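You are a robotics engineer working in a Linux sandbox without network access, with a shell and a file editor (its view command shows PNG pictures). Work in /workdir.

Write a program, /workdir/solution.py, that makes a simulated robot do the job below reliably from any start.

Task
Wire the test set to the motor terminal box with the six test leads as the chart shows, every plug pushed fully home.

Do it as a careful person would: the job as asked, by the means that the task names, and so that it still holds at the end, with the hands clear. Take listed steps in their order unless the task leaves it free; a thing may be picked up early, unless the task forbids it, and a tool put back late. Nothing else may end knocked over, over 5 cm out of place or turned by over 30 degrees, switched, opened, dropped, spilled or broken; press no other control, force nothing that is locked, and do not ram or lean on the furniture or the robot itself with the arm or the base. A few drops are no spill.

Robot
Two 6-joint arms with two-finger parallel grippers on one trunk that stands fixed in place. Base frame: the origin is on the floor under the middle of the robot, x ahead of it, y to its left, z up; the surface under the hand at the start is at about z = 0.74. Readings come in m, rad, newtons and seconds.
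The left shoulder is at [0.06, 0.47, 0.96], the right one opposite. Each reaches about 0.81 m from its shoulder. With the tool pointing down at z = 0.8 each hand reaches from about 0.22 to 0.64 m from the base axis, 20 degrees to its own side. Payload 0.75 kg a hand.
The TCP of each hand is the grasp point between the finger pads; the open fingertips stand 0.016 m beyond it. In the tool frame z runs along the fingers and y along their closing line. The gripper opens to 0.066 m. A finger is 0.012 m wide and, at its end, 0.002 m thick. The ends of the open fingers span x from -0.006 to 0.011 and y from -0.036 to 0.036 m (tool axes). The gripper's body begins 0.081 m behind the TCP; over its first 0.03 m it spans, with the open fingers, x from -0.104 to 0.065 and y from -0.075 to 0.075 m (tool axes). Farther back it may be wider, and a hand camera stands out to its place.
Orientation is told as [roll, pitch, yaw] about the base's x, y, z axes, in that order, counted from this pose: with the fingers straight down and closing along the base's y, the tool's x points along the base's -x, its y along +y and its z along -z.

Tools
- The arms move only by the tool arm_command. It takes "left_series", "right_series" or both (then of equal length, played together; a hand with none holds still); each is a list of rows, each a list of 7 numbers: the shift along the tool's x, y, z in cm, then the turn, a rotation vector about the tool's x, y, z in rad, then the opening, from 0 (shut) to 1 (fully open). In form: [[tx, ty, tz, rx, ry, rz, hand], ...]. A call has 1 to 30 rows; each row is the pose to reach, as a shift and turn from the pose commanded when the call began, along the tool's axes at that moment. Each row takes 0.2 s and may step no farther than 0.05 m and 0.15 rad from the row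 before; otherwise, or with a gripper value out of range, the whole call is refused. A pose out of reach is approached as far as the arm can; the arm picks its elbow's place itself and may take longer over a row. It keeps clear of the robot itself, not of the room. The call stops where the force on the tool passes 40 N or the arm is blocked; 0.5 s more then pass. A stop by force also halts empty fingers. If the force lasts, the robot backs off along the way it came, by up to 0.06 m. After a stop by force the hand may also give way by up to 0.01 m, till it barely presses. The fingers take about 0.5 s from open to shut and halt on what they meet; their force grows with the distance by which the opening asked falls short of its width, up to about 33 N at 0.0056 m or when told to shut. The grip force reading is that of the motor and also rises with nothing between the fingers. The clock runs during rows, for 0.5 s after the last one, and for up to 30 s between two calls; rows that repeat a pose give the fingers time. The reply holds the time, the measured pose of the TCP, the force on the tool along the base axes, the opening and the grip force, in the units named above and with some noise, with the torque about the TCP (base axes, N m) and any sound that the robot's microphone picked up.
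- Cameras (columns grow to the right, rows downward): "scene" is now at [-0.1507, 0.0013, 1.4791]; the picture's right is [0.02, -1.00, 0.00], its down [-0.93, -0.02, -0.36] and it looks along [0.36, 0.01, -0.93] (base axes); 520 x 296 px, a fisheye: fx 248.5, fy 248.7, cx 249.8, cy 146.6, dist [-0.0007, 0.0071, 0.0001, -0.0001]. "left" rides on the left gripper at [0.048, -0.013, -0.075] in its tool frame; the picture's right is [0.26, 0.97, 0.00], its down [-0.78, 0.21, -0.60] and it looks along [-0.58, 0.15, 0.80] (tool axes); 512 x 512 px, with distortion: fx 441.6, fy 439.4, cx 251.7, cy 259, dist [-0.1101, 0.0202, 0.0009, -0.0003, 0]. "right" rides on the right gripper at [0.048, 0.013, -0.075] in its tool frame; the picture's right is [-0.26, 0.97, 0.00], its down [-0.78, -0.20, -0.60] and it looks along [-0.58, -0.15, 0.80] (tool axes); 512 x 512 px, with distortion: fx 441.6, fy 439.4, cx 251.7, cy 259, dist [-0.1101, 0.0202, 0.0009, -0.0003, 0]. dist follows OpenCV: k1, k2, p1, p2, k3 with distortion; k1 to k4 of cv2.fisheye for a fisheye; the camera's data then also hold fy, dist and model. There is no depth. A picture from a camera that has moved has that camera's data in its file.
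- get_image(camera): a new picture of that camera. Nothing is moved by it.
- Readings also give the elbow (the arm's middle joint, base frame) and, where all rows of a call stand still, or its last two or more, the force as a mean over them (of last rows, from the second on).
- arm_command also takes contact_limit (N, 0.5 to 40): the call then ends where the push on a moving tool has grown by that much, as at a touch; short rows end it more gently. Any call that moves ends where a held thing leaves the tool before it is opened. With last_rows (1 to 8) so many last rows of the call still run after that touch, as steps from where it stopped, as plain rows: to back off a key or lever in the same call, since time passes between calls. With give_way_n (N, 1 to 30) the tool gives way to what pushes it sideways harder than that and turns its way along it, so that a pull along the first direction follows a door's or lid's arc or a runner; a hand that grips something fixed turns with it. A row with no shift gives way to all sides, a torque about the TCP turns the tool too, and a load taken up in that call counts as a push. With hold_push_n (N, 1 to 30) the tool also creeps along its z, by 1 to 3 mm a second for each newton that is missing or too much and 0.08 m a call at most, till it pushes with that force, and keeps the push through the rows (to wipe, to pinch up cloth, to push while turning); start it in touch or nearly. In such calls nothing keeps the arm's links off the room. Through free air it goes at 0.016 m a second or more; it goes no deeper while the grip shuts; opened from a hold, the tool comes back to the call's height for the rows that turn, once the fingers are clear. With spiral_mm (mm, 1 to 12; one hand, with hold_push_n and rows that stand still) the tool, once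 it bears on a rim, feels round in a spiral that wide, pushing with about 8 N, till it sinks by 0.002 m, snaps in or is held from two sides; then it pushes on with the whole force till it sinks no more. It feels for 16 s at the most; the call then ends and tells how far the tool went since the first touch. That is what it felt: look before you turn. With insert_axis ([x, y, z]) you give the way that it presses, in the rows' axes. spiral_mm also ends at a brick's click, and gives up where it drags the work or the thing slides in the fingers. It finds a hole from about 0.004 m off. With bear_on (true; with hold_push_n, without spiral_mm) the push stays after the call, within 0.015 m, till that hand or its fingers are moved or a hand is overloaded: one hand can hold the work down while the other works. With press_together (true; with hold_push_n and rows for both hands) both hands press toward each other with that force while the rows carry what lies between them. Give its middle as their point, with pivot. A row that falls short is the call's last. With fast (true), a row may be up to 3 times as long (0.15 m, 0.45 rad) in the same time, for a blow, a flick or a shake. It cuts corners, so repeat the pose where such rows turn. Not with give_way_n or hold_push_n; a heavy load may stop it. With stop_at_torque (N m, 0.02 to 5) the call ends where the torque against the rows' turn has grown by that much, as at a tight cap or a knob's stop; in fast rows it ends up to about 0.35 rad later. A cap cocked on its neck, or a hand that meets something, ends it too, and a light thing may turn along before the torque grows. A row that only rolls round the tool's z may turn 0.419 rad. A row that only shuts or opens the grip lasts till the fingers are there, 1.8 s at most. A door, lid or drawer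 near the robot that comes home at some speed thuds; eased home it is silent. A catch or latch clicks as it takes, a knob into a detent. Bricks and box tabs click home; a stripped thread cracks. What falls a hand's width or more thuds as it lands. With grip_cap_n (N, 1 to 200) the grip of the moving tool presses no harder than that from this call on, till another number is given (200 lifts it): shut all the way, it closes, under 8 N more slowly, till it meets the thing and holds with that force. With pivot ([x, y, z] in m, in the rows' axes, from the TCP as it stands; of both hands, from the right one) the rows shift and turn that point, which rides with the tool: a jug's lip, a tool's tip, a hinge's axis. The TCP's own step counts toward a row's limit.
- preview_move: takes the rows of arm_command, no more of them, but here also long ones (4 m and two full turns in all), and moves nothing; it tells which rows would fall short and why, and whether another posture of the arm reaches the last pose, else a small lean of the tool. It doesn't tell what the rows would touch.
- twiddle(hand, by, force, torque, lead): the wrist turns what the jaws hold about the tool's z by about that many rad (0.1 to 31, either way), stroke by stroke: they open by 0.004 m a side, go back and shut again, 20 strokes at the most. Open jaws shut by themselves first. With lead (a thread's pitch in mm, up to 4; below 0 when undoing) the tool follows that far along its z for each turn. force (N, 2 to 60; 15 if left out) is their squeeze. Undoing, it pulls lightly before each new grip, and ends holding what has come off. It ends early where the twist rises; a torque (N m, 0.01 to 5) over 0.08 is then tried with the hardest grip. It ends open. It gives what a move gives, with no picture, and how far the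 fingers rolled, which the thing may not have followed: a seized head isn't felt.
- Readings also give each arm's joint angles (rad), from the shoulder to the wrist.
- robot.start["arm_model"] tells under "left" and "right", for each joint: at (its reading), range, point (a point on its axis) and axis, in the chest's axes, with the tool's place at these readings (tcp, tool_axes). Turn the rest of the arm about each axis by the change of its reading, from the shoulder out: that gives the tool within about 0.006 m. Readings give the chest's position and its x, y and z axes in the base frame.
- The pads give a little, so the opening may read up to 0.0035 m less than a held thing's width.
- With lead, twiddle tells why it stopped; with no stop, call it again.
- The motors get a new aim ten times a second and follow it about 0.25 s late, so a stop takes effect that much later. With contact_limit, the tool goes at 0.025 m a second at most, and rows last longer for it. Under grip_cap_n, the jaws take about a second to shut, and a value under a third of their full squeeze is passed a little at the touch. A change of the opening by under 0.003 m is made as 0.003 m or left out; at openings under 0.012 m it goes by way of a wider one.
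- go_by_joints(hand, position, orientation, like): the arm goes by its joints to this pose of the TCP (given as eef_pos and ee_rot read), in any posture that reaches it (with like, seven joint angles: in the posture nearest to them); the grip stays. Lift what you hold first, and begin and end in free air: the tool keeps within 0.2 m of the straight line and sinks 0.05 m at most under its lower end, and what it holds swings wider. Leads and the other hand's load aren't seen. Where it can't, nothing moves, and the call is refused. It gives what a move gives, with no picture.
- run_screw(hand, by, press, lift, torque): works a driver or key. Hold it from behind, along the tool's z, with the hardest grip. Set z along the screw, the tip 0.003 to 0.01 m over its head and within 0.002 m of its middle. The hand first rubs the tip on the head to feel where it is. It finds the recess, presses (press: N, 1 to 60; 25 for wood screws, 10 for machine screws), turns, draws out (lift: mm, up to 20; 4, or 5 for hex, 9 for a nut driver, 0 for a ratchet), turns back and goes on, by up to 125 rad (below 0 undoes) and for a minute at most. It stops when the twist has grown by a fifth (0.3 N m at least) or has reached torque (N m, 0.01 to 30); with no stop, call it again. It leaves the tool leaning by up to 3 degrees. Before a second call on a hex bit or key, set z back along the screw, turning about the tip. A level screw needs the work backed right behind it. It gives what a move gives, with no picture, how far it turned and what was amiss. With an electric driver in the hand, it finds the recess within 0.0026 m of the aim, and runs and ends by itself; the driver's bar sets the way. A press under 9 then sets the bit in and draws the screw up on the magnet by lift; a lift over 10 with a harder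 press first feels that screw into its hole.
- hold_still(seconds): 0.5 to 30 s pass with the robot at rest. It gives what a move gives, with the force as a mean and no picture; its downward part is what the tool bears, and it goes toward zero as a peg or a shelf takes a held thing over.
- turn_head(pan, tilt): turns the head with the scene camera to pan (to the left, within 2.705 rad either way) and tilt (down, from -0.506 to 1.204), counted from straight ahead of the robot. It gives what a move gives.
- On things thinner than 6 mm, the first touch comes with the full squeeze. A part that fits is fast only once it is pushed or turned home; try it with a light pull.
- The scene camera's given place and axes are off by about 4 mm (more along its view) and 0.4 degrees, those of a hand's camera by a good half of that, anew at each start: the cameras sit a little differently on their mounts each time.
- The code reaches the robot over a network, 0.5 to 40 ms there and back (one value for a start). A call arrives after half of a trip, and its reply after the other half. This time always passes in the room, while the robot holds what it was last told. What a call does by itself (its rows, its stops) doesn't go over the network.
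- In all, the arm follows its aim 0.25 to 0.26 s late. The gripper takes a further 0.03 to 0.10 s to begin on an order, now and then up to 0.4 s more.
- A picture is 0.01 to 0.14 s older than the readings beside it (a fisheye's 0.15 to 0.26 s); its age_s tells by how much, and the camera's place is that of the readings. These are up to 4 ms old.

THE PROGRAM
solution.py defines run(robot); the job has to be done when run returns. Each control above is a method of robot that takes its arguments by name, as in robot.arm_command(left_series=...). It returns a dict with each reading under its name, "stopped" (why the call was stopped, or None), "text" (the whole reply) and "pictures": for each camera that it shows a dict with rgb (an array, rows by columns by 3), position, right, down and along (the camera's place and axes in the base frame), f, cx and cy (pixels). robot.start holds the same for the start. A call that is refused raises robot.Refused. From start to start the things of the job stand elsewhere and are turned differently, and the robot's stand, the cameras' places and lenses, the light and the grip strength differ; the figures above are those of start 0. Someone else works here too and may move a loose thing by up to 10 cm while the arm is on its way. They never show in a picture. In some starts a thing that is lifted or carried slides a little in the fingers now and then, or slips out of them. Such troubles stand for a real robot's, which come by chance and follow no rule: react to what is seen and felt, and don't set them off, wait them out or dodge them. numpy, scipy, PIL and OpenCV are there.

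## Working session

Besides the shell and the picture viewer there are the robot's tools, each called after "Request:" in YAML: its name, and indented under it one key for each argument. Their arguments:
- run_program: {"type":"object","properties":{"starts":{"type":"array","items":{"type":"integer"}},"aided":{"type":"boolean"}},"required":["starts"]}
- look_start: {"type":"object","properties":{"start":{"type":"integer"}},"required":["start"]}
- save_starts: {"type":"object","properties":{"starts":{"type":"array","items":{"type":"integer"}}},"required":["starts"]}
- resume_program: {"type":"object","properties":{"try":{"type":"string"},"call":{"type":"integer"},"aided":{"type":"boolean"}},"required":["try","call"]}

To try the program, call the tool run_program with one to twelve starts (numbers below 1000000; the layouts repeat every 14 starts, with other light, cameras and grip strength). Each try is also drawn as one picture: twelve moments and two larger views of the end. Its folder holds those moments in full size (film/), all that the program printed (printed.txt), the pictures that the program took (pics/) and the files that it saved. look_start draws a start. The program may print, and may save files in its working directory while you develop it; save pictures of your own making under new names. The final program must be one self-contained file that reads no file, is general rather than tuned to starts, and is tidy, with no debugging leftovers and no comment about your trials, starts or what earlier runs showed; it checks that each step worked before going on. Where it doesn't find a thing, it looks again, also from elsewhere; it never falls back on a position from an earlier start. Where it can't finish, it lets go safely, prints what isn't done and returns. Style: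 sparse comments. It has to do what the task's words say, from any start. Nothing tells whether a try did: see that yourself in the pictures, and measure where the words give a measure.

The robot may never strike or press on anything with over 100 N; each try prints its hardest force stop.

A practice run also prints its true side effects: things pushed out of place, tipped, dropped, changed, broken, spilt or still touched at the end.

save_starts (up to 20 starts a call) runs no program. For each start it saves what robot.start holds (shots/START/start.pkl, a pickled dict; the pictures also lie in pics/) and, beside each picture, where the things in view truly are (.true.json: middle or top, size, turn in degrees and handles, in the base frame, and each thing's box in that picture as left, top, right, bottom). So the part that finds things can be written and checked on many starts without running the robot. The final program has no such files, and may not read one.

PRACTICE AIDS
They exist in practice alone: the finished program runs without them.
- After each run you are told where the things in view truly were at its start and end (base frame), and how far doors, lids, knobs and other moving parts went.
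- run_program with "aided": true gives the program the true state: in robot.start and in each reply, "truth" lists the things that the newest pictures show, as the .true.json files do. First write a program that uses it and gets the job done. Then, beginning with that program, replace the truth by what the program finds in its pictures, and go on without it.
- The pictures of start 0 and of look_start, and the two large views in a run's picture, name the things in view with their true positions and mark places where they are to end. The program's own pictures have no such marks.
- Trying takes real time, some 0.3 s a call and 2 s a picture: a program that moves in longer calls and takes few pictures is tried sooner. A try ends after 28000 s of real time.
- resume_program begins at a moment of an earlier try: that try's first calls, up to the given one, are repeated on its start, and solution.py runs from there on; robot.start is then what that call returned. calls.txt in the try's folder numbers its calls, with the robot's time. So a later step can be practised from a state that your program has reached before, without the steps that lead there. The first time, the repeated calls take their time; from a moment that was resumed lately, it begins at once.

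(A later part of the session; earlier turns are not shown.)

View /workdir/dev/m_scene.png

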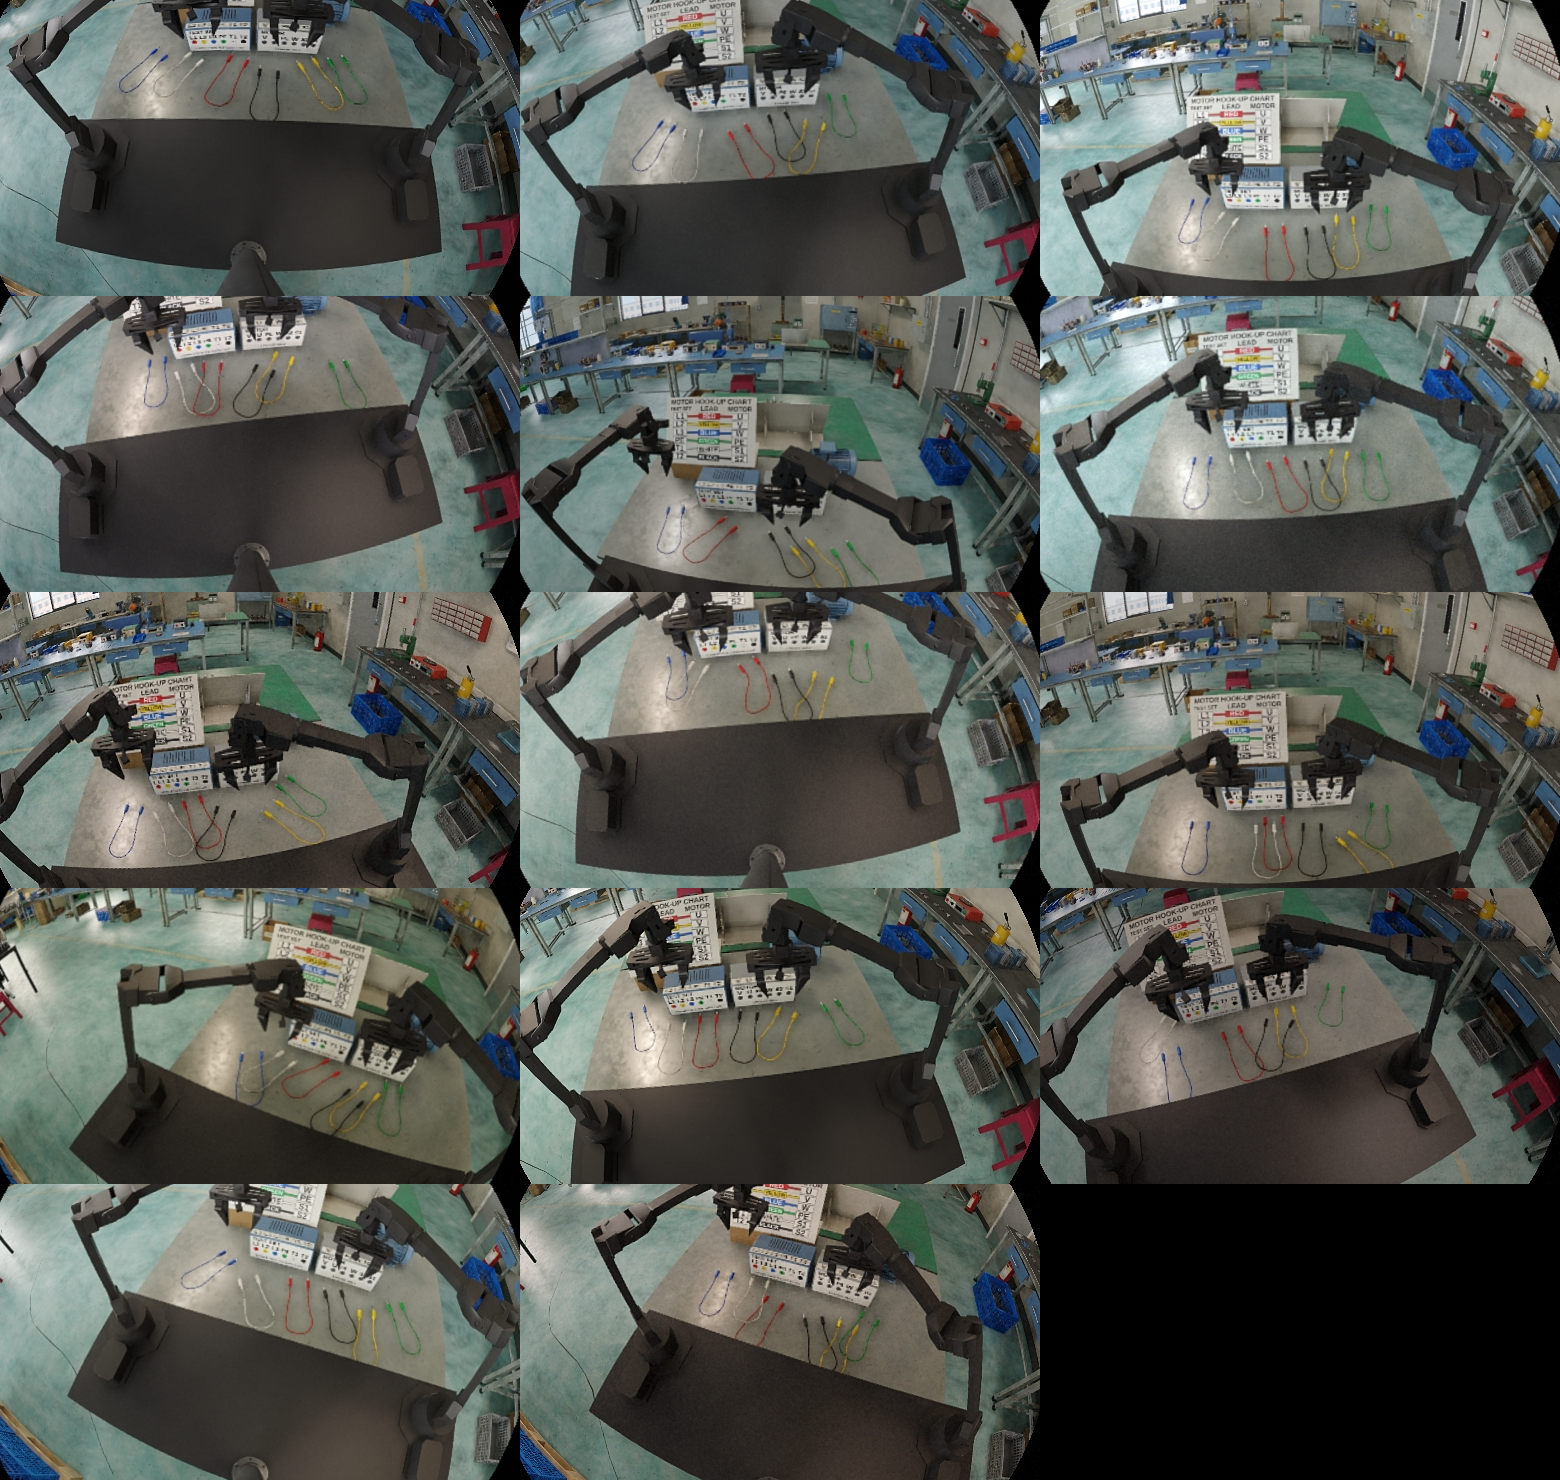

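View /workdir/dev/m_hand0.png

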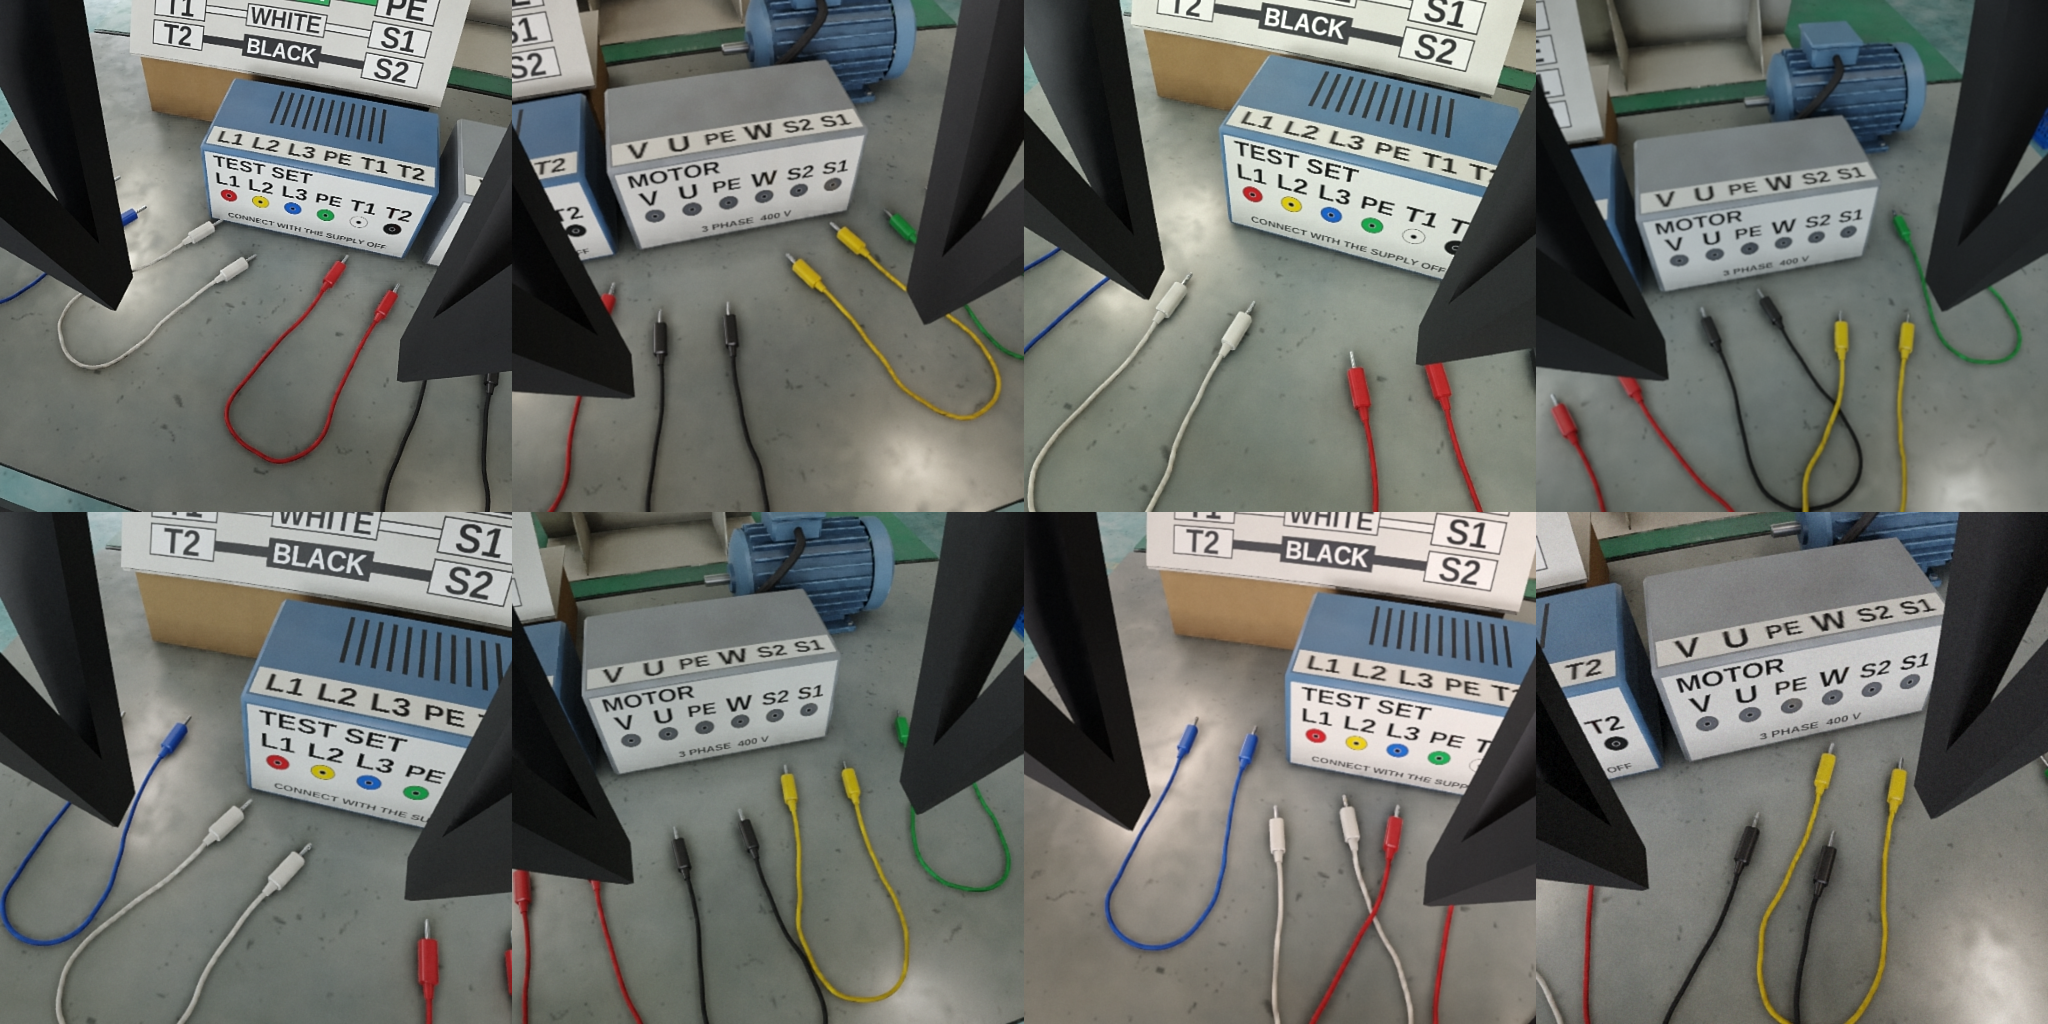

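View /workdir/dev/m_hand4.png

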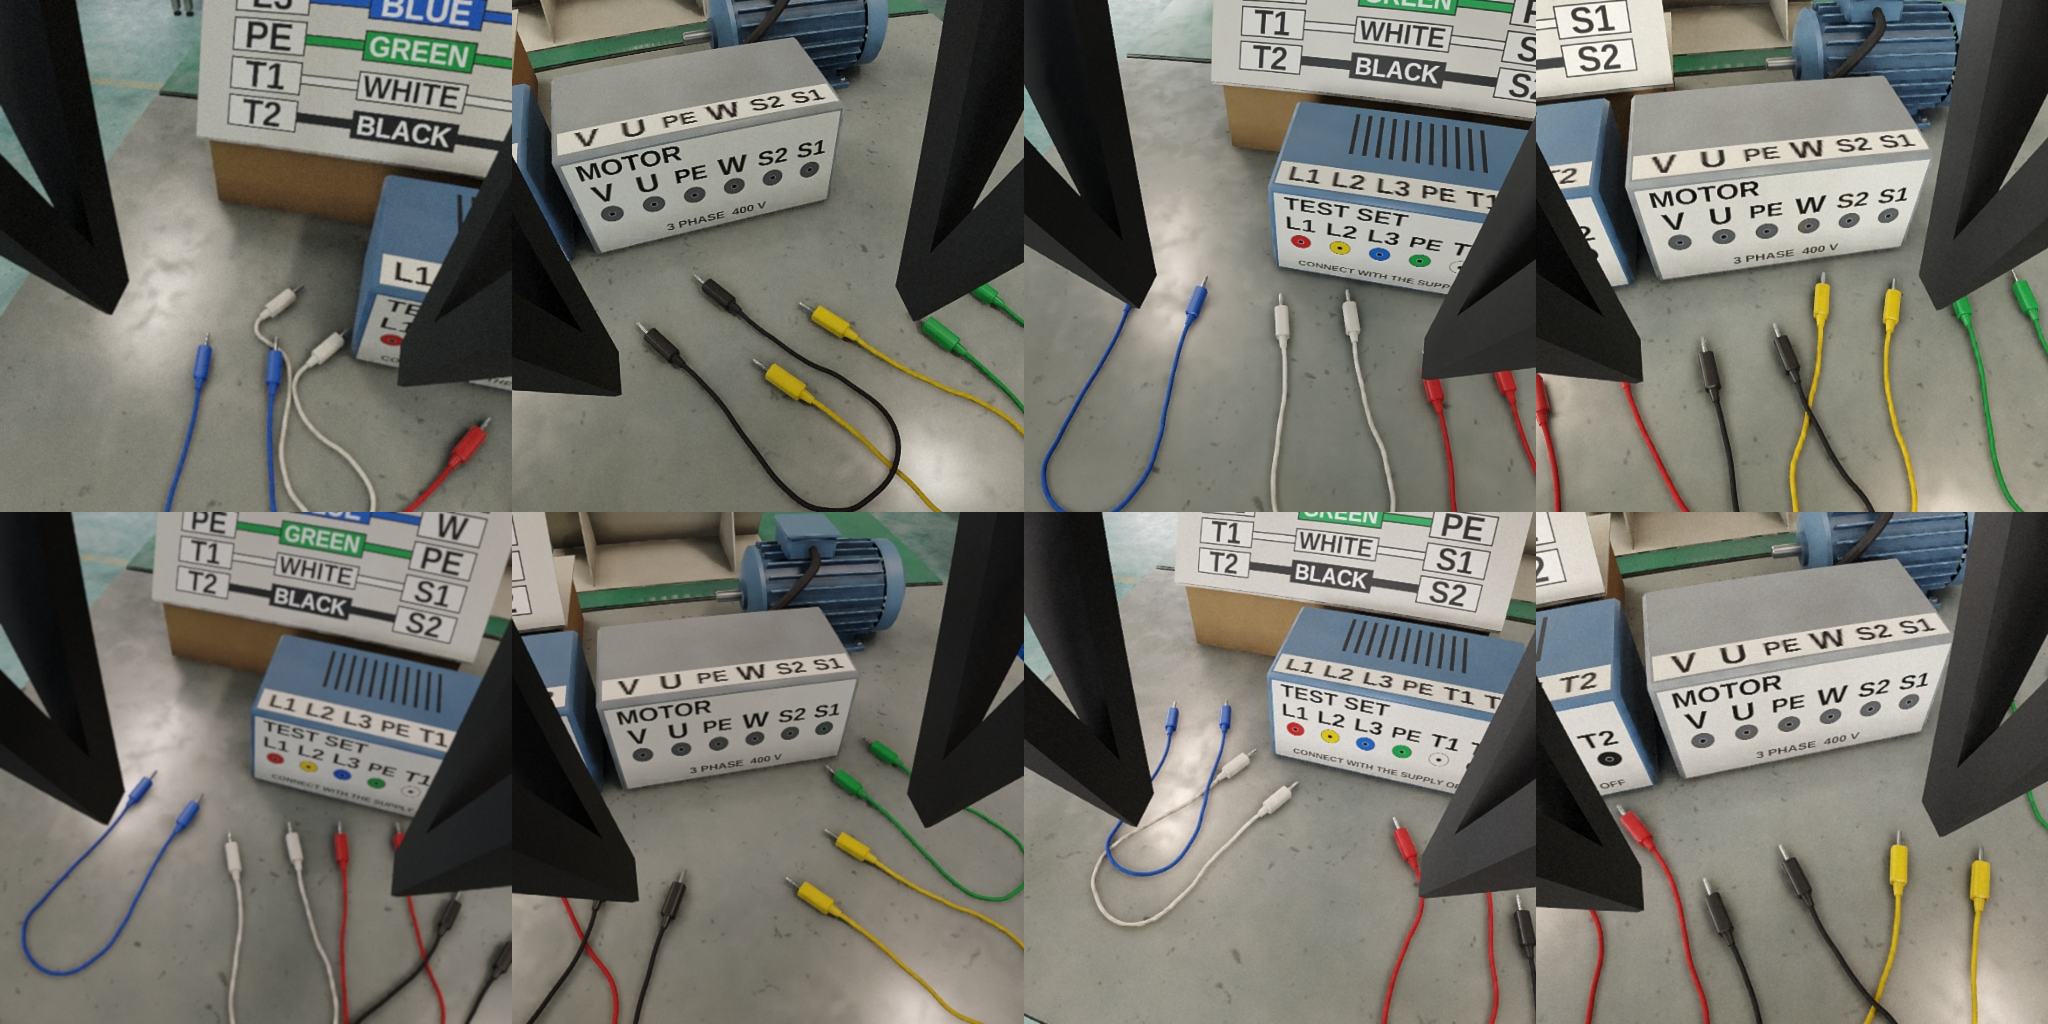

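View /workdir/dev/m_hand8.png

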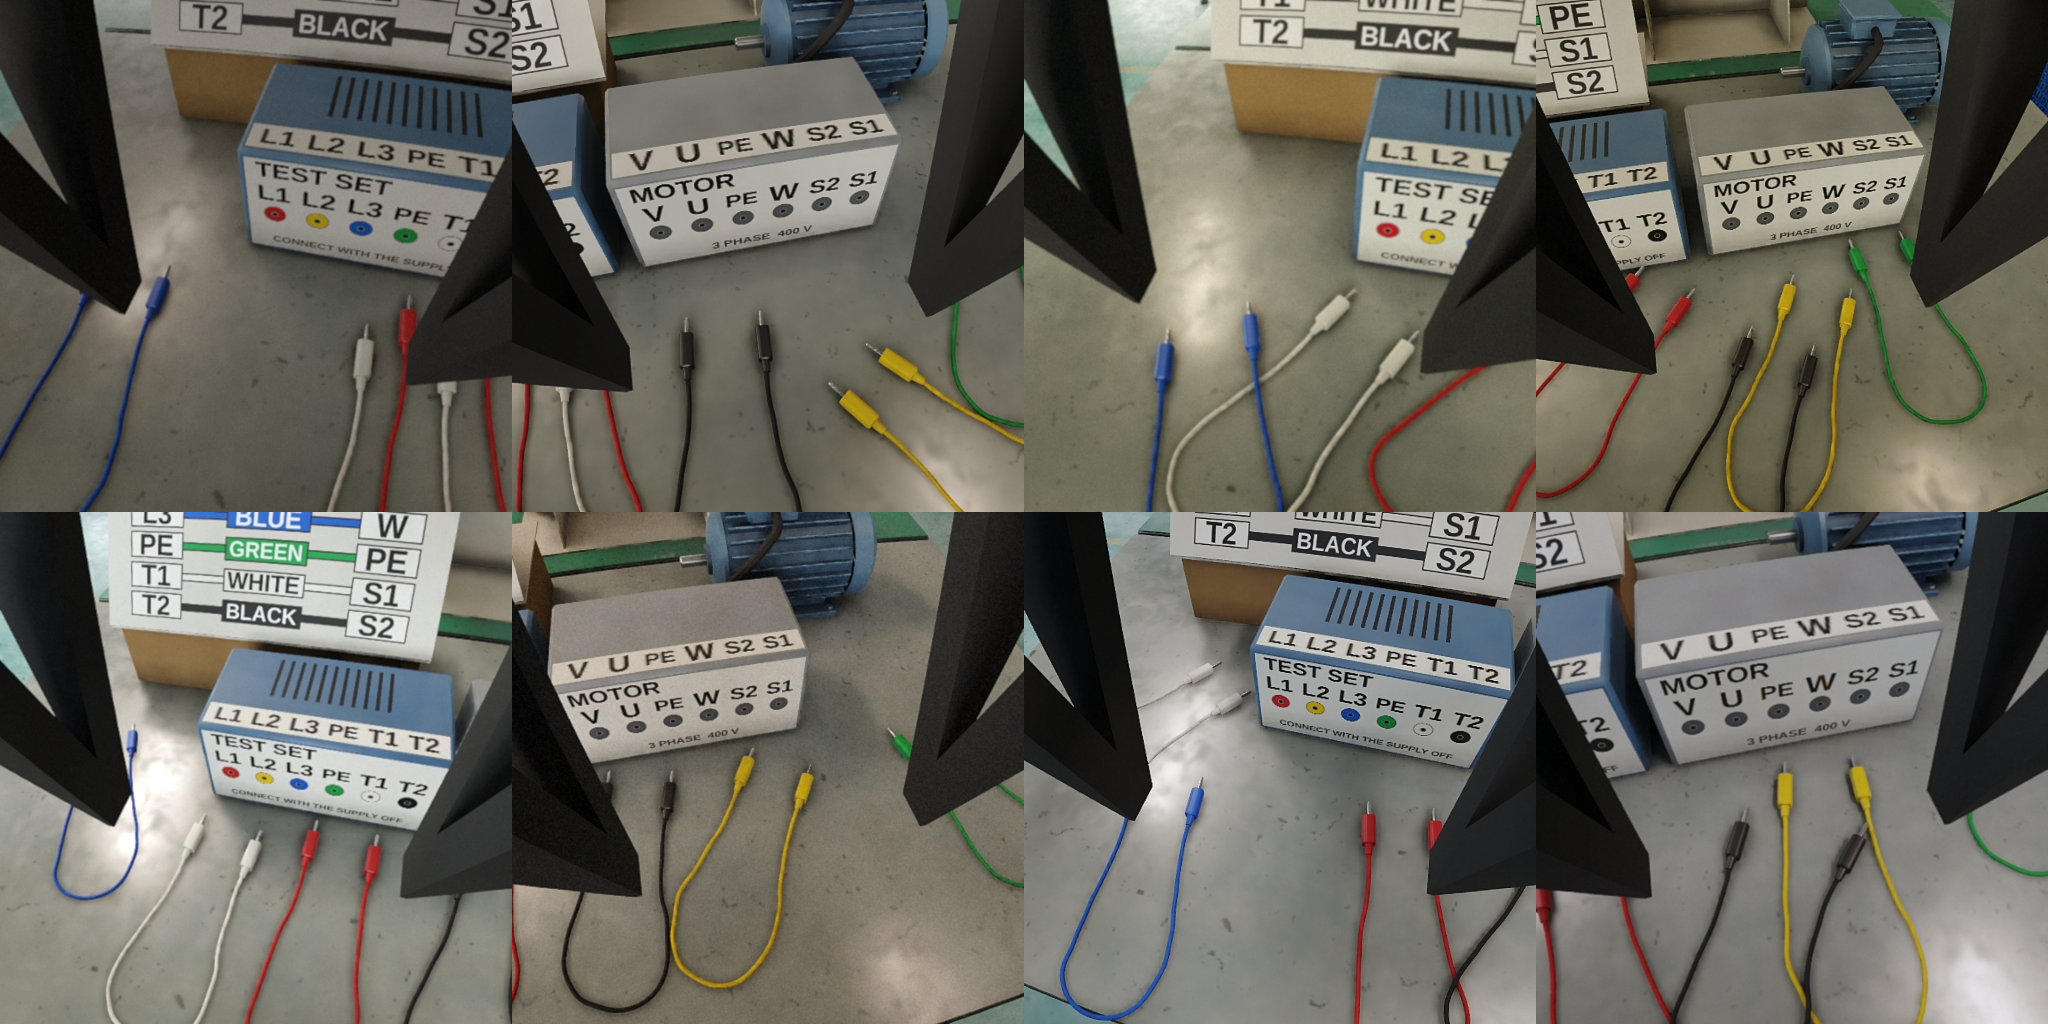

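View /workdir/dev/m_hand12.png

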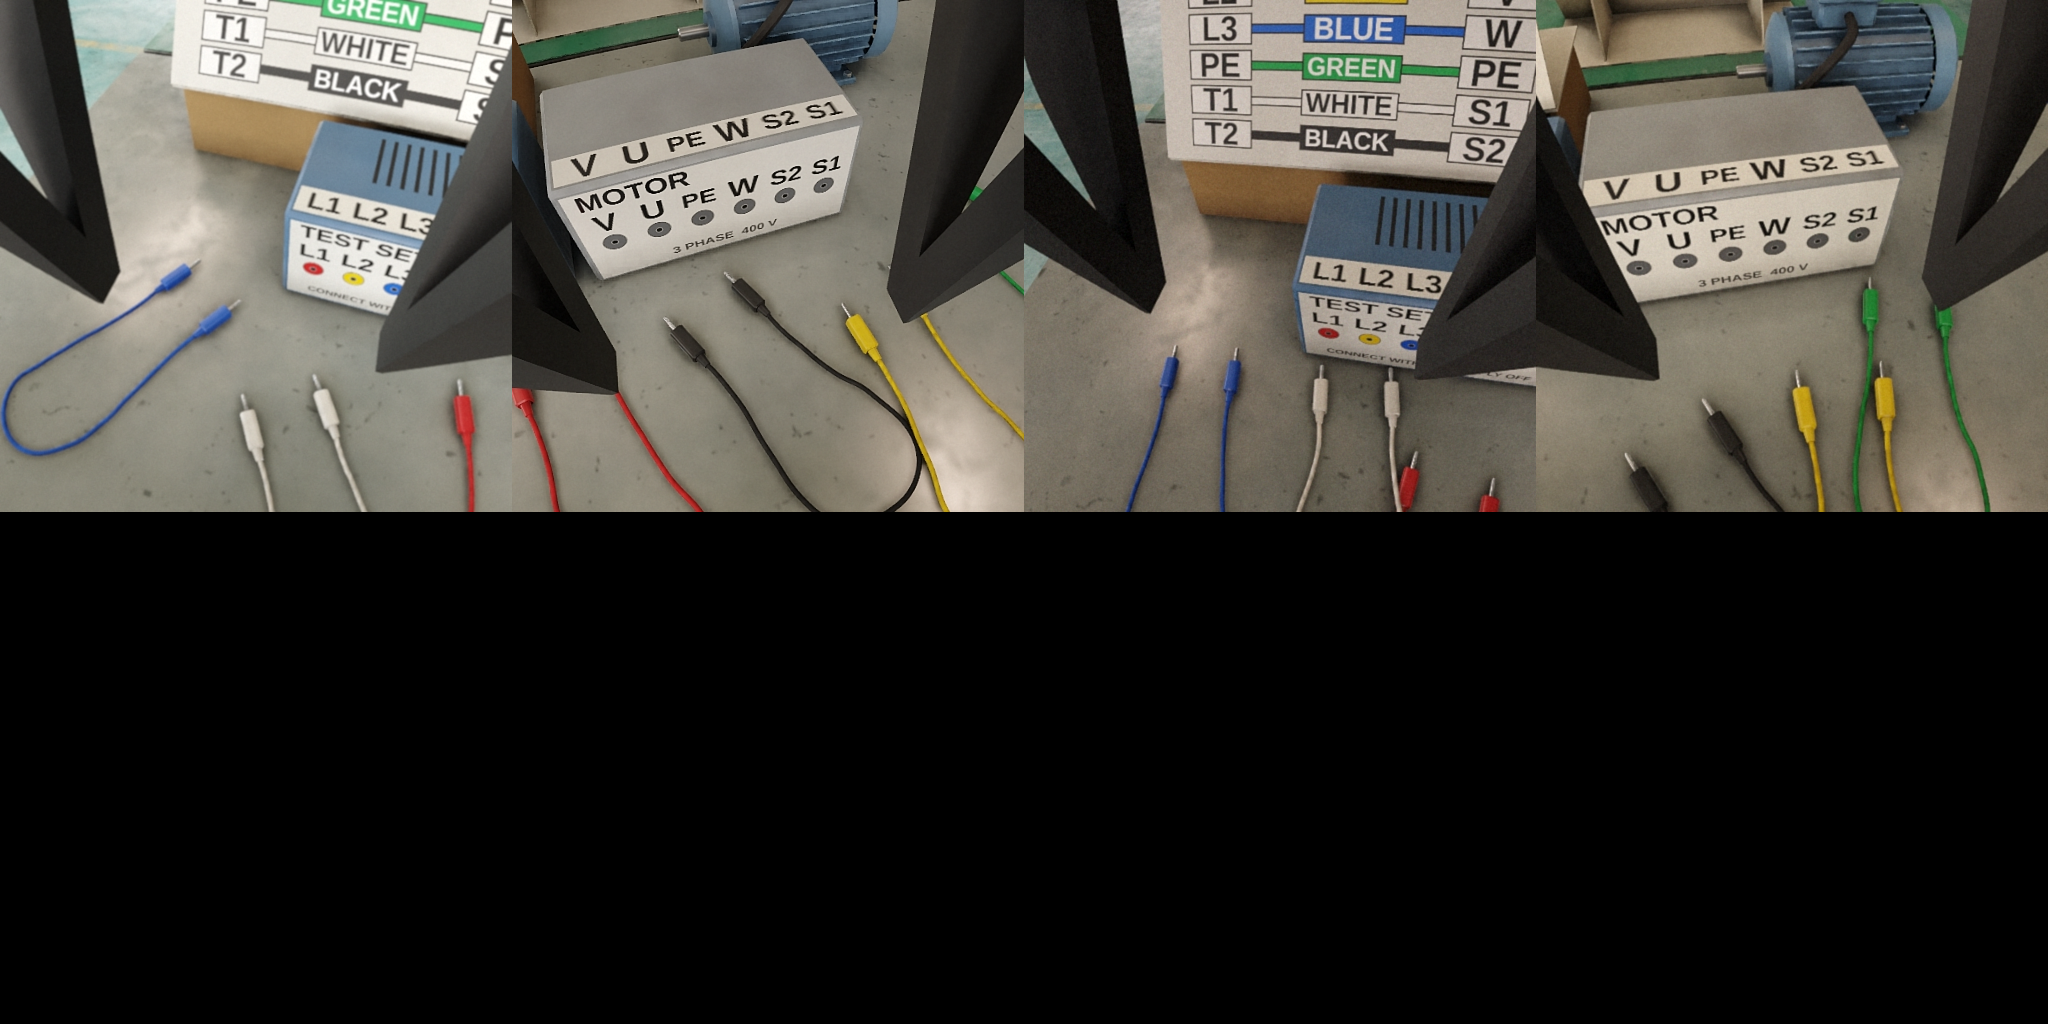

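```bash
cd /workdir; python3 - <<'E'
import json
for i in range(14):
    T={}
    for c in ['scene','left','right']:
        for t in json.load(open(f'shots/{i}/pics/000_{c}.true.json'))['things']:
            T[(t['name'],tuple(t.get('centre',t.get('top',[]))))]=t
    print(i,'; '.join(f"{k[0].split()[0]} {k[1][0]:.3f},{k[1][1]:.3f},{k[1][2]:.3f} {t['yaw']+90:.0f}" for k,t in T.items() if 'plug' in k[0]))
    o=[t for k,t in T.items() if 'plug' not in k[0] and 'lead' not in k[0]]
    if o: print('   ',o)
E
```

```text
0 blue 0.510,0.356,0.746 -36; white 0.515,0.254,0.746 -38; white 0.474,0.200,0.746 -37; red 0.498,0.088,0.746 -21; red 0.474,0.025,0.746 -21; black 0.430,-0.025,0.746 -6; black 0.423,-0.092,0.746 -6; yellow 0.468,-0.179,0.746 26; yellow 0.498,-0.240,0.746 26; green 0.503,-0.306,0.746 18
1 white 0.438,0.270,0.746 -8; white 0.428,0.202,0.746 -8; red 0.411,0.094,0.746 25; red 0.439,0.032,0.746 24; black 0.479,-0.058,0.746 11; black 0.490,-0.125,0.746 15; yellow 0.440,-0.196,0.747 -17; yellow 0.421,-0.266,0.746 -28; green 0.577,-0.323,0.746 -2
2 blue 0.566,0.414,0.746 1; blue 0.579,0.346,0.746 -9; white 0.500,0.261,0.746 -27; white 0.471,0.199,0.746 -26; red 0.428,0.083,0.746 7; red 0.436,0.016,0.746 7; black 0.428,-0.069,0.746 5; black 0.434,-0.137,0.746 4; yellow 0.479,-0.193,0.746 -7; yellow 0.470,-0.261,0.746 -7
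3 blue 0.548,0.320,0.746 1; blue 0.550,0.252,0.746 1; white 0.457,0.199,0.746 17; white 0.484,0.137,0.746 19; red 0.483,0.093,0.747 -3; black 0.442,-0.104,0.746 -30; black 0.408,-0.163,0.746 -31; yellow 0.497,-0.190,0.746 -30; yellow 0.463,-0.249,0.746 -30; green 0.427,-0.399,0.746 5
4 blue 0.503,0.495,0.746 10; blue 0.515,0.427,0.746 10; white 0.584,0.433,0.746 -35; white 0.546,0.377,0.746 -35; red 0.484,0.243,0.746 -34; red 0.446,0.187,0.746 -34; black 0.426,0.049,0.746 31; black 0.460,-0.010,0.746 31; yellow 0.364,-0.040,0.746 35; yellow 0.403,-0.095,0.746 35
5 blue 0.482,0.344,0.746 0; blue 0.482,0.276,0.746 0; white 0.477,0.188,0.746 16; white 0.496,0.122,0.746 16; red 0.444,0.041,0.746 17; red 0.464,-0.024,0.746 17; black 0.442,-0.100,0.746 6; black 0.445,-0.165,0.747 9; yellow 0.492,-0.210,0.746 -16; yellow 0.473,-0.273,0.746 -24
6 blue 0.486,0.377,0.746 -12; blue 0.471,0.311,0.746 -12; white 0.435,0.250,0.746 26; white 0.465,0.189,0.746 25; red 0.480,0.137,0.746 15; red 0.498,0.071,0.746 16; black 0.436,0.008,0.747 -20; black 0.406,-0.053,0.746 -27; yellow 0.379,-0.169,0.746 39; yellow 0.422,-0.222,0.746 39
7 blue 0.560,0.351,0.746 19; blue 0.582,0.286,0.746 19; white 0.512,0.239,0.746 -28; white 0.480,0.178,0.746 -28; red 0.464,0.046,0.746 30; red 0.498,-0.013,0.746 30; black 0.408,-0.075,0.746 12; black 0.422,-0.141,0.746 11; yellow 0.411,-0.230,0.746 -23; yellow 0.380,-0.292,0.746 -29
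8 blue 0.463,0.342,0.746 2; blue 0.466,0.274,0.746 2; white 0.446,0.083,0.746 2; white 0.448,0.015,0.746 2; red 0.482,0.049,0.746 1; black 0.445,-0.095,0.746 -7; black 0.437,-0.162,0.746 -7; yellow 0.361,-0.221,0.746 32; yellow 0.389,-0.266,0.746 39
9 blue 0.401,0.298,0.746 17; blue 0.445,0.234,0.747 23; white 0.480,0.162,0.746 -30; white 0.448,0.102,0.746 -27; red 0.515,-0.020,0.746 -39; red 0.473,-0.073,0.746 -39; black 0.411,-0.130,0.746 -30; black 0.376,-0.189,0.746 -30; yellow 0.464,-0.189,0.746 -28; yellow 0.431,-0.249,0.746 -28
10 blue 0.599,0.444,0.746 21; white 0.480,0.308,0.746 -6; white 0.473,0.241,0.746 -6; red 0.499,0.181,0.746 -3; red 0.495,0.113,0.746 -3; black 0.495,0.018,0.746 -12; black 0.481,-0.049,0.746 -14; yellow 0.495,-0.136,0.746 -31; yellow 0.460,-0.194,0.746 -31; green 0.488,-0.320,0.746 15
11 blue 0.416,0.311,0.746 7; blue 0.424,0.243,0.746 7; white 0.604,0.303,0.746 -36; white 0.563,0.249,0.746 -36; red 0.441,0.062,0.746 10; red 0.450,-0.004,0.746 8; black 0.450,-0.112,0.746 -25; black 0.415,-0.205,0.746 -42; yellow 0.489,-0.161,0.746 -13; yellow 0.480,-0.228,0.746 -4
12 blue 0.521,0.366,0.746 -31; blue 0.486,0.307,0.746 -31; white 0.396,0.248,0.746 33; white 0.433,0.191,0.746 33; red 0.463,0.069,0.746 13; red 0.478,0.003,0.746 13; black 0.456,-0.070,0.746 24; black 0.482,-0.133,0.746 23; yellow 0.415,-0.215,0.746 6; yellow 0.436,-0.273,0.746 5
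13 blue 0.493,0.491,0.746 8; blue 0.502,0.423,0.746 8; white 0.499,0.332,0.746 7; white 0.508,0.265,0.746 7; red 0.431,0.242,0.746 -10; red 0.419,0.175,0.746 -10; black 0.380,0.073,0.746 27; black 0.411,0.014,0.746 24; yellow 0.417,-0.053,0.746 -3; yellow 0.411,-0.120,0.746 -14
```

```bash
cd /workdir; cat > dev/base.py <<'E'
import time, pickle
import numpy as np, cv2
from scipy.spatial.transform import Rotation as Rot
R0=np.diag([-1.,1.,-1.])
def rpy(r,p,y): return Rot.from_euler('xyz',[r,p,y]).as_matrix()@R0
class Bot:
    def __init__(s,robot):
        s.r=robot; s.last=robot.start; s.log=[]
        s.cmd={h:s.meas(h) for h in('left','right')}
        s.op={h:min(1,s.last[h+'_opening']/0.066) for h in s.cmd}
    def meas(s,h): return np.array(s.last[h+'_eef_pos'],float), rpy(*s.last[h+'_ee_rot'])
    def call(s,name,**kw):
        t=time.time(); r=getattr(s.r,name)(**kw)
        if 'left_eef_pos' in r: s.last=r
        s.log.append((name,kw,{h:s.cmd[h] for h in s.cmd},r))
        print('  [%s %.1fs real, t=%s, stopped=%s pics=%s]'%(name,time.time()-t,r.get('time_s'),r.get('stopped'),list(r.get('pictures',{}))))
        return r
    def rows(s,h,p,R,op,n):
        p0,Rc=s.cmd[h]; d=Rc.T@(p-p0)*100; w=Rot.from_matrix(Rc.T@R).as_rotvec()
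        return [[*(d*k/n).tolist(),*(w*k/n).tolist(),float(op)] for k in range(1,n+1)]
    def move(s,goals,step=0.035,hold=0,**kw):
        n=1
        for h,(p,R,op) in goals.items():
            p0,Rc=s.cmd[h]
            n=max(n,int(np.ceil(np.linalg.norm(np.array(p)-p0)/step)),int(np.ceil(Rot.from_matrix(Rc.T@R).magnitude()/0.12)))
        a={}
        for h,(p,R,op) in goals.items():
            rw=s.rows(h,np.array(p,float),R,op,n); a[h+'_series']=rw+[rw[-1]]*hold
            s.cmd[h]=(np.array(p,float),R); s.op[h]=op
        r=s.call('arm_command',**a,**kw)
        for h in goals:
            p,R=s.meas(h)
            print(h,'cmd',np.round(s.cmd[h][0],4),'err mm',np.round((p-s.cmd[h][0])*1e3,1),'deg',np.round(np.degrees(Rot.from_matrix(R@s.cmd[h][1].T).as_rotvec()),2),'F',r[h+'_ft_force'],'op',r[h+'_opening'],r[h+'_grasp_force'])
        return r
    def pic(s,c): return s.call('get_image',camera=c)['pictures'][c]
    def save(s,n='log.pkl'): pickle.dump(s.log,open(n,'wb'))
E
cat > dev/e1.py <<'E'
def run(robot):
    b=Bot(robot); D=np.radians
    try:
        r=b.move({'left':([0.25,0.40,1.05],rpy(0,D(-20),0),1),'right':([0.25,-0.40,1.05],rpy(0,D(-20),0),1)})
        print(r['text']); print(r.keys())
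        r=b.call('turn_head',pan=0.0,tilt=0.75); print(r['text'])
        r=b.call('get_image',camera='scene'); print(r['text']); print(r.keys())
        b.move({'left':([0.40,0.15,1.05],rpy(0,D(-45),0),1),'right':([0.40,-0.15,0.92],rpy(0,D(-30),0),1)})
        b.pic('left'); b.pic('right')
        b.move({'left':([0.43,0.12,0.88],rpy(0,D(-35),0),1),'right':([0.43,-0.14,0.88],rpy(0,D(-35),0),1)})
        b.pic('left'); b.pic('right')
        b.move({'left':([0.46,0.12,0.83],rpy(0,D(-40),0),1),'right':([0.46,-0.14,0.83],rpy(0,D(-40),0),1)})
        b.pic('left'); b.pic('right')
        b.move({'left':([0.46,0.12,0.83],rpy(0,D(-40),0),0.2),'right':([0.46,-0.14,0.83],rpy(0,D(-40),0),0.2)},hold=3)
        b.pic('left'); b.pic('right')
        r=b.call('preview_move',left_series=[[0,-30,0,0,0,0,1]]); print(r)
        for d in [(0,.001,0),(0,.002,0),(0,.003,0),(0,.004,0),(0,.006,0),(0,.004,0),(0,.002,0),(0,0,0),(0,0,.002),(0,0,.004),(0,0,.006),(0,0,.008),(0,0,.006),(0,0,.004),(0,0,.002),(0,0,0)]:
            b.move({'left':(np.array([0.46,0.12,0.83])+d,rpy(0,D(-40),0),0.2),'right':(np.array([0.46,-0.14,0.83])+d,rpy(0,D(-40),0),0.2)})
        b.move({'left':([0.40,0.12,0.90],rpy(0,D(-10),D(-20)),1),'right':([0.40,-0.14,0.90],rpy(0,D(-10),D(20)),1)})
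        b.pic('left'); b.pic('right')
        b.move({'left':([0.42,0.22,0.88],rpy(0,D(-30),D(-30)),1),'right':([0.42,-0.24,0.88],rpy(0,D(-30),D(30)),1)})
        b.pic('left'); b.pic('right')
        r=b.call('go_by_joints',hand='left',position=[0.42,0.22,0.88],orientation=[0,-0.5,0]); print(r['text'])
    finally: b.save()
E
cat dev/base.py dev/e1.py > solution.py
```

```text
(no output)
```

Request:
run_program:
  starts: [0]
  aided: true

```text
start 0: the program ran to its end; ended at 28 s after 39 calls; force stops 0; side effects: none; picture: runs/003_start0/film.png
truly, at the start (base frame, m): blue test lead middle [0.419, 0.464, 0.743]; blue plug middle [0.51, 0.356, 0.746], turned -126.0 degrees; white test lead middle [0.389, 0.308, 0.743]; white plug middle [0.515, 0.254, 0.746], turned -128.0 degrees; white plug middle [0.474, 0.2, 0.746], turned -127.0 degrees; red test lead middle [0.358, 0.106, 0.743]; red plug middle [0.498, 0.088, 0.746], turned -111.0 degrees; red plug middle [0.474, 0.025, 0.746], turned -111.0 degrees; black test lead middle [0.294, -0.044, 0.743]; black plug middle [0.43, -0.025, 0.746], turned -96.0 degrees; black plug middle [0.423, -0.092, 0.746], turned -96.0 degrees; yellow test lead middle [0.36, -0.27, 0.743]; yellow plug middle [0.468, -0.179, 0.746], turned -64.0 degrees; yellow plug middle [0.498, -0.24, 0.746], turned -64.0 degrees; green test lead middle [0.387, -0.379, 0.743]; green plug middle [0.503, -0.306, 0.746], turned -72.0 degrees
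truly, at the end (base frame, m): blue test lead middle [0.419, 0.464, 0.743]; white test lead middle [0.389, 0.308, 0.743]; white plug middle [0.515, 0.254, 0.746], turned -128.0 degrees; white plug middle [0.474, 0.2, 0.746], turned -127.0 degrees; red test lead middle [0.358, 0.106, 0.743]; red plug middle [0.498, 0.088, 0.746], turned -111.0 degrees; red plug middle [0.474, 0.025, 0.746], turned -111.0 degrees; black test lead middle [0.294, -0.044, 0.743]; black plug middle [0.423, -0.092, 0.746], turned -96.0 degrees; yellow test lead middle [0.36, -0.27, 0.743]; yellow plug middle [0.468, -0.179, 0.746], turned -64.0 degrees; yellow plug middle [0.498, -0.24, 0.746], turned -64.0 degrees; green test lead middle [0.387, -0.379, 0.743]; green plug middle [0.503, -0.306, 0.746], turned -72.0 degrees; hook-up chart middle [0.803, 0.213, 0.923], turned -91.0 degrees
  0.836] err mm [-1.1  1.8 -4.5] deg [-0.22  0.81  0.22] F [2.2, 5.6, -3.9] op 0.0129 0.0
  [arm_command 0.3s real, t=21.5, stopped=None pics=[]]
left cmd [0.46  0.12  0.834] err mm [-1.7  0.8 -2.2] deg [ 0.22  0.41 -0.1 ] F [-1.9, 2.5, 1.6] op 0.0129 0.1
right cmd [ 0.46  -0.14   0.834] err mm [-0.5  2.5 -2.3] deg [-0.09  0.64  0.33] F [2.5, 3.3, -1.4] op 0.0129 0.0
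  [arm_command 0.4s real, t=22.2, stopped=None pics=[]]
left cmd [0.46  0.12  0.832] err mm [-1.4  0.3  0.1] deg [ 0.09  0.29 -0.1 ] F [-4.9, 5.8, 1.8] op 0.0129 0.0
right cmd [ 0.46  -0.14   0.832] err mm [0.3 3.3 0.7] deg [0.22 0.29 0.41] F [3.5, 3.7, 0.2] op 0.0129 0.1
  [arm_command 0.3s real, t=22.9, stopped=None pics=[]]
left cmd [0.46 0.12 0.83] err mm [-0.7 -0.2  0.9] deg [-0.09  0.18 -0.07] F [-2.9, 3.5, 2.3] op 0.0129 0.0
right cmd [ 0.46 -0.14  0.83] err mm [0.3 3.2 2.5] deg [0.35 0.18 0.29] F [2.6, 3.6, 1.0] op 0.0129 0.0
  [arm_command 0.8s real, t=24.6, stopped=None pics=[]]
left cmd [0.4  0.12 0.9 ] err mm [ -4.6   0.5 -13. ] deg [ 0.76  0.92 -0.1 ] F [-0.7, -1.0, -3.5] op 0.0659 0.1
right cmd [ 0.4  -0.14  0.9 ] err mm [ -5.2  -0.7 -10. ] deg [-0.78  0.97  0.33] F [0.0, 1.2, -4.3] op 0.0659 0.2
  [get_image 0.7s real, t=None, stopped=None pics=['left']]
  [get_image 0.4s real, t=None, stopped=None pics=['right']]
  [arm_command 0.8s real, t=26.1, stopped=None pics=[]]
left cmd [0.42 0.22 0.88] err mm [-3.4 -2.9 -5.3] deg [0.08 0.85 0.18] F [5.6, -5.1, -3.4] op 0.0659 0.1
right cmd [ 0.42 -0.24  0.88] err mm [-2.1  3.3 -2.9] deg [-0.12  0.7   0.05] F [5.8, 5.8, -2.6] op 0.0659 0.1
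  [get_image 0.5s real, t=None, stopped=None pics=['left']]
  [get_image 0.5s real, t=None, stopped=None pics=['right']]
  [go_by_joints 0.8s real, t=27.6, stopped=None pics=[]]
time_s: 27.6
left_eef_pos: [0.4157, 0.2258, 0.8726]
left_ee_rot: [0.012, -0.481, -0.003]
left_ft_force: [-3.5, 5.3, 1.2]
left_torque: [-0.08, 0.01, -0.08]
left_opening: 0.0659
left_grasp_force: 0.1
left_joint angles: [0.752, 0.232, 0.0, 2.018, -0.592, 0.618, 1.192]
left_elbow: [0.1531, 0.3831, 1.2381]
right_eef_pos: [0.4176, -0.2368, 0.8773]
right_ee_rot: [0.005, -0.512, 0.522]
right_ft_force: [4.8, 5.0, -2.6]
right_torque: [-0.1, 0.11, -0.04]
right_opening: 0.0659
right_grasp_force: 0.2
right_joint angles: [0.592, 0.147, 0.0, 2.14, -0.084, 0.347, 0.138]
right_elbow: [0.1449, -0.4131, 1.248]
chest position: [0.0001, -0.0001, 0.9601]
chest axes: [[1.0, 0.0, 0.0], [0.0, 1.0, 0.0], [0.0, 0.0, 1.0]]
head pan, tilt: [-0.002, 0.752]
```

```bash
cd /workdir; ls runs/003_start0 runs/003_start0/pics; head -c 7000 runs/003_start0/printed.txt | cut -c1-260 | grep -v '^\(left\|right\)_' | head -70; cat runs/003_start0/calls.txt | head -5 | cut -c1-200
```

```text
runs/003_start0:
calls.txt
film
film.png
log.pkl
pics
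printed.txt
solution.py

runs/003_start0/pics:
000_left.json
000_left.png
000_right.json
000_right.png
000_scene.json
000_scene.png
003_scene.json
003_scene.png
005_left.json
005_left.png
006_right.json
006_right.png
008_left.json
008_left.png
009_right.json
009_right.png
012_left.json
012_left.png
013_right.json
013_right.png
015_left.json
015_left.png
016_right.json
016_right.png
038_left.json
038_left.png
039_right.json
039_right.png
041_left.json
041_left.png
042_right.json
042_right.png
  [arm_command 1.1s real, t=2.3, stopped=None pics=[]]
left cmd [0.25 0.4  1.05] err mm [-1.3 -3.7 -1.4] deg [-0.86 -0.    0.37] F [2.6, -2.6, 3.8] op 0.0659 0.1
right cmd [ 0.25 -0.4   1.05] err mm [-1.2  2.6  0.4] deg [ 0.86  0.   -0.09] F [2.6, 2.4, 3.4] op 0.0659 0.1
time_s: 2.3
left joints allow a turn about the tool's z of: [3.491, -2.443]
right joints allow a turn about the tool's z of: [2.443, -3.491]
chest position: [0.0001, -0.0001, 0.9601]
chest axes: [[1.0, 0.0, 0.0], [0.0, 1.0, 0.0], [0.0, 0.0, 1.0]]
head pan, tilt: [0.023, 1.201]
dict_keys(['stopped', 'text', 'time_s', 'left_eef_pos', 'left_ee_rot', 'left_ft_force', 'left_torque', 'left_opening', 'left_grasp_force', 'left_joint angles', 'left_elbow', 'right_eef_pos', 'right_ee_rot', 'right_ft_force', 'right_torque', 'right_opening', 'r
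  [turn_head 0.5s real, t=3.6, stopped=None pics=[]]
time_s: 3.6
chest position: [0.0001, -0.0001, 0.9601]
chest axes: [[1.0, 0.0, 0.0], [0.0, 1.0, 0.0], [0.0, 0.0, 1.0]]
head pan, tilt: [-0.002, 0.752]
  [get_image 0.7s real, t=None, stopped=None pics=['scene']]
taken
dict_keys(['stopped', 'text', 'taken', 'truth', 'pictures'])
  [arm_command 1.1s real, t=6.2, stopped=None pics=[]]
left cmd [0.4  0.15 1.05] err mm [-3.3  4.4 -1.7] deg [0.16 0.48 0.1 ] F [-2.1, 5.6, -2.1] op 0.0659 0.0
right cmd [ 0.4  -0.15  0.92] err mm [-0.5 -2.8  1.7] deg [ 0.    0.32 -0.23] F [-4.9, -5.1, -0.6] op 0.0659 0.1
  [get_image 0.6s real, t=None, stopped=None pics=['left']]
  [get_image 0.5s real, t=None, stopped=None pics=['right']]
  [arm_command 0.8s real, t=8.0, stopped=None pics=[]]
left cmd [0.43 0.12 0.88] err mm [-5.   1.5  2.8] deg [ 0.42  0.22 -0.28] F [-5.1, 5.2, 1.2] op 0.0659 0.0
right cmd [ 0.43 -0.14  0.88] err mm [-3.5 -0.9  0.6] deg [-0.05  0.51  0.14] F [-4.5, -5.5, 1.5] op 0.0659 0.1
  [get_image 0.5s real, t=None, stopped=None pics=['left']]
  [get_image 0.4s real, t=None, stopped=None pics=['right']]
  [arm_command 0.5s real, t=9.1, stopped=None pics=[]]
left cmd [0.46 0.12 0.83] err mm [-6.6 -0.1  0.7] deg [-0.04  0.58 -0.04] F [-3.3, 4.7, 2.4] op 0.0659 0.0
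right cmd [ 0.46 -0.14  0.83] err mm [-1.9 -0.2  3.4] deg [0.13 0.52 0.11] F [-4.9, -4.7, 2.6] op 0.0659 0.0
  [get_image 0.7s real, t=None, stopped=None pics=['left']]
  [get_image 0.4s real, t=None, stopped=None pics=['right']]
  [arm_command 0.7s real, t=11.1, stopped=None pics=[]]
left cmd [0.46 0.12 0.83] err mm [-5.1 -0.7  1.2] deg [-0.18  0.18 -0.26] F [-1.2, 0.9, 1.7] op 0.0129 0.1
right cmd [ 0.46 -0.14  0.83] err mm [-1.4  0.5  3.3] deg [0.22 0.41 0.3 ] F [-3.7, -3.9, 1.7] op 0.0129 0.1
  [get_image 0.4s real, t=None, stopped=None pics=['left']]
  [get_image 0.4s real, t=None, stopped=None pics=['right']]
  [preview_move 0.1s real, t=None, stopped=None pics=[]]
{'stopped': None, 'text': 'left hand would fall short: row 1 (row 1: the arm is stretched; short by 0.121 m and 0.0 rad; no clear posture reaches the last pose from here)', 'left hand would fall short': 'row 1 (row 1: the arm is stretched; short by 0.121 m and
  [arm_command 0.3s real, t=11.9, stopped=None pics=[]]
left cmd [0.46  0.121 0.83 ] err mm [-5.  -1.8  1.2] deg [-0.18  0.18 -0.26] F [-1.2, 0.3, 1.5] op 0.0129 0.0
right cmd [ 0.46  -0.139  0.83 ] err mm [-1.3 -0.4  3. ] deg [0.13 0.41 0.22] F [-4.3, -6.4, 1.6] op 0.0129 0.1
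  [arm_command 0.4s real, t=12.6, stopped=None pics=[]]
left cmd [0.46  0.122 0.83 ] err mm [-4.2 -2.1  1. ] deg [-0.22  0.18 -0.18] F [-0.5, 0.9, 2.2] op 0.0129 0.0
right cmd [ 0.46  -0.138  0.83 ] err mm [-0.7 -0.7  2.9] deg [0.22 0.
1 2.3 s arm_command
2 3.6 s turn_head
3 3.7 s get_image
4 6.2 s arm_command
5 6.2 s get_image
```

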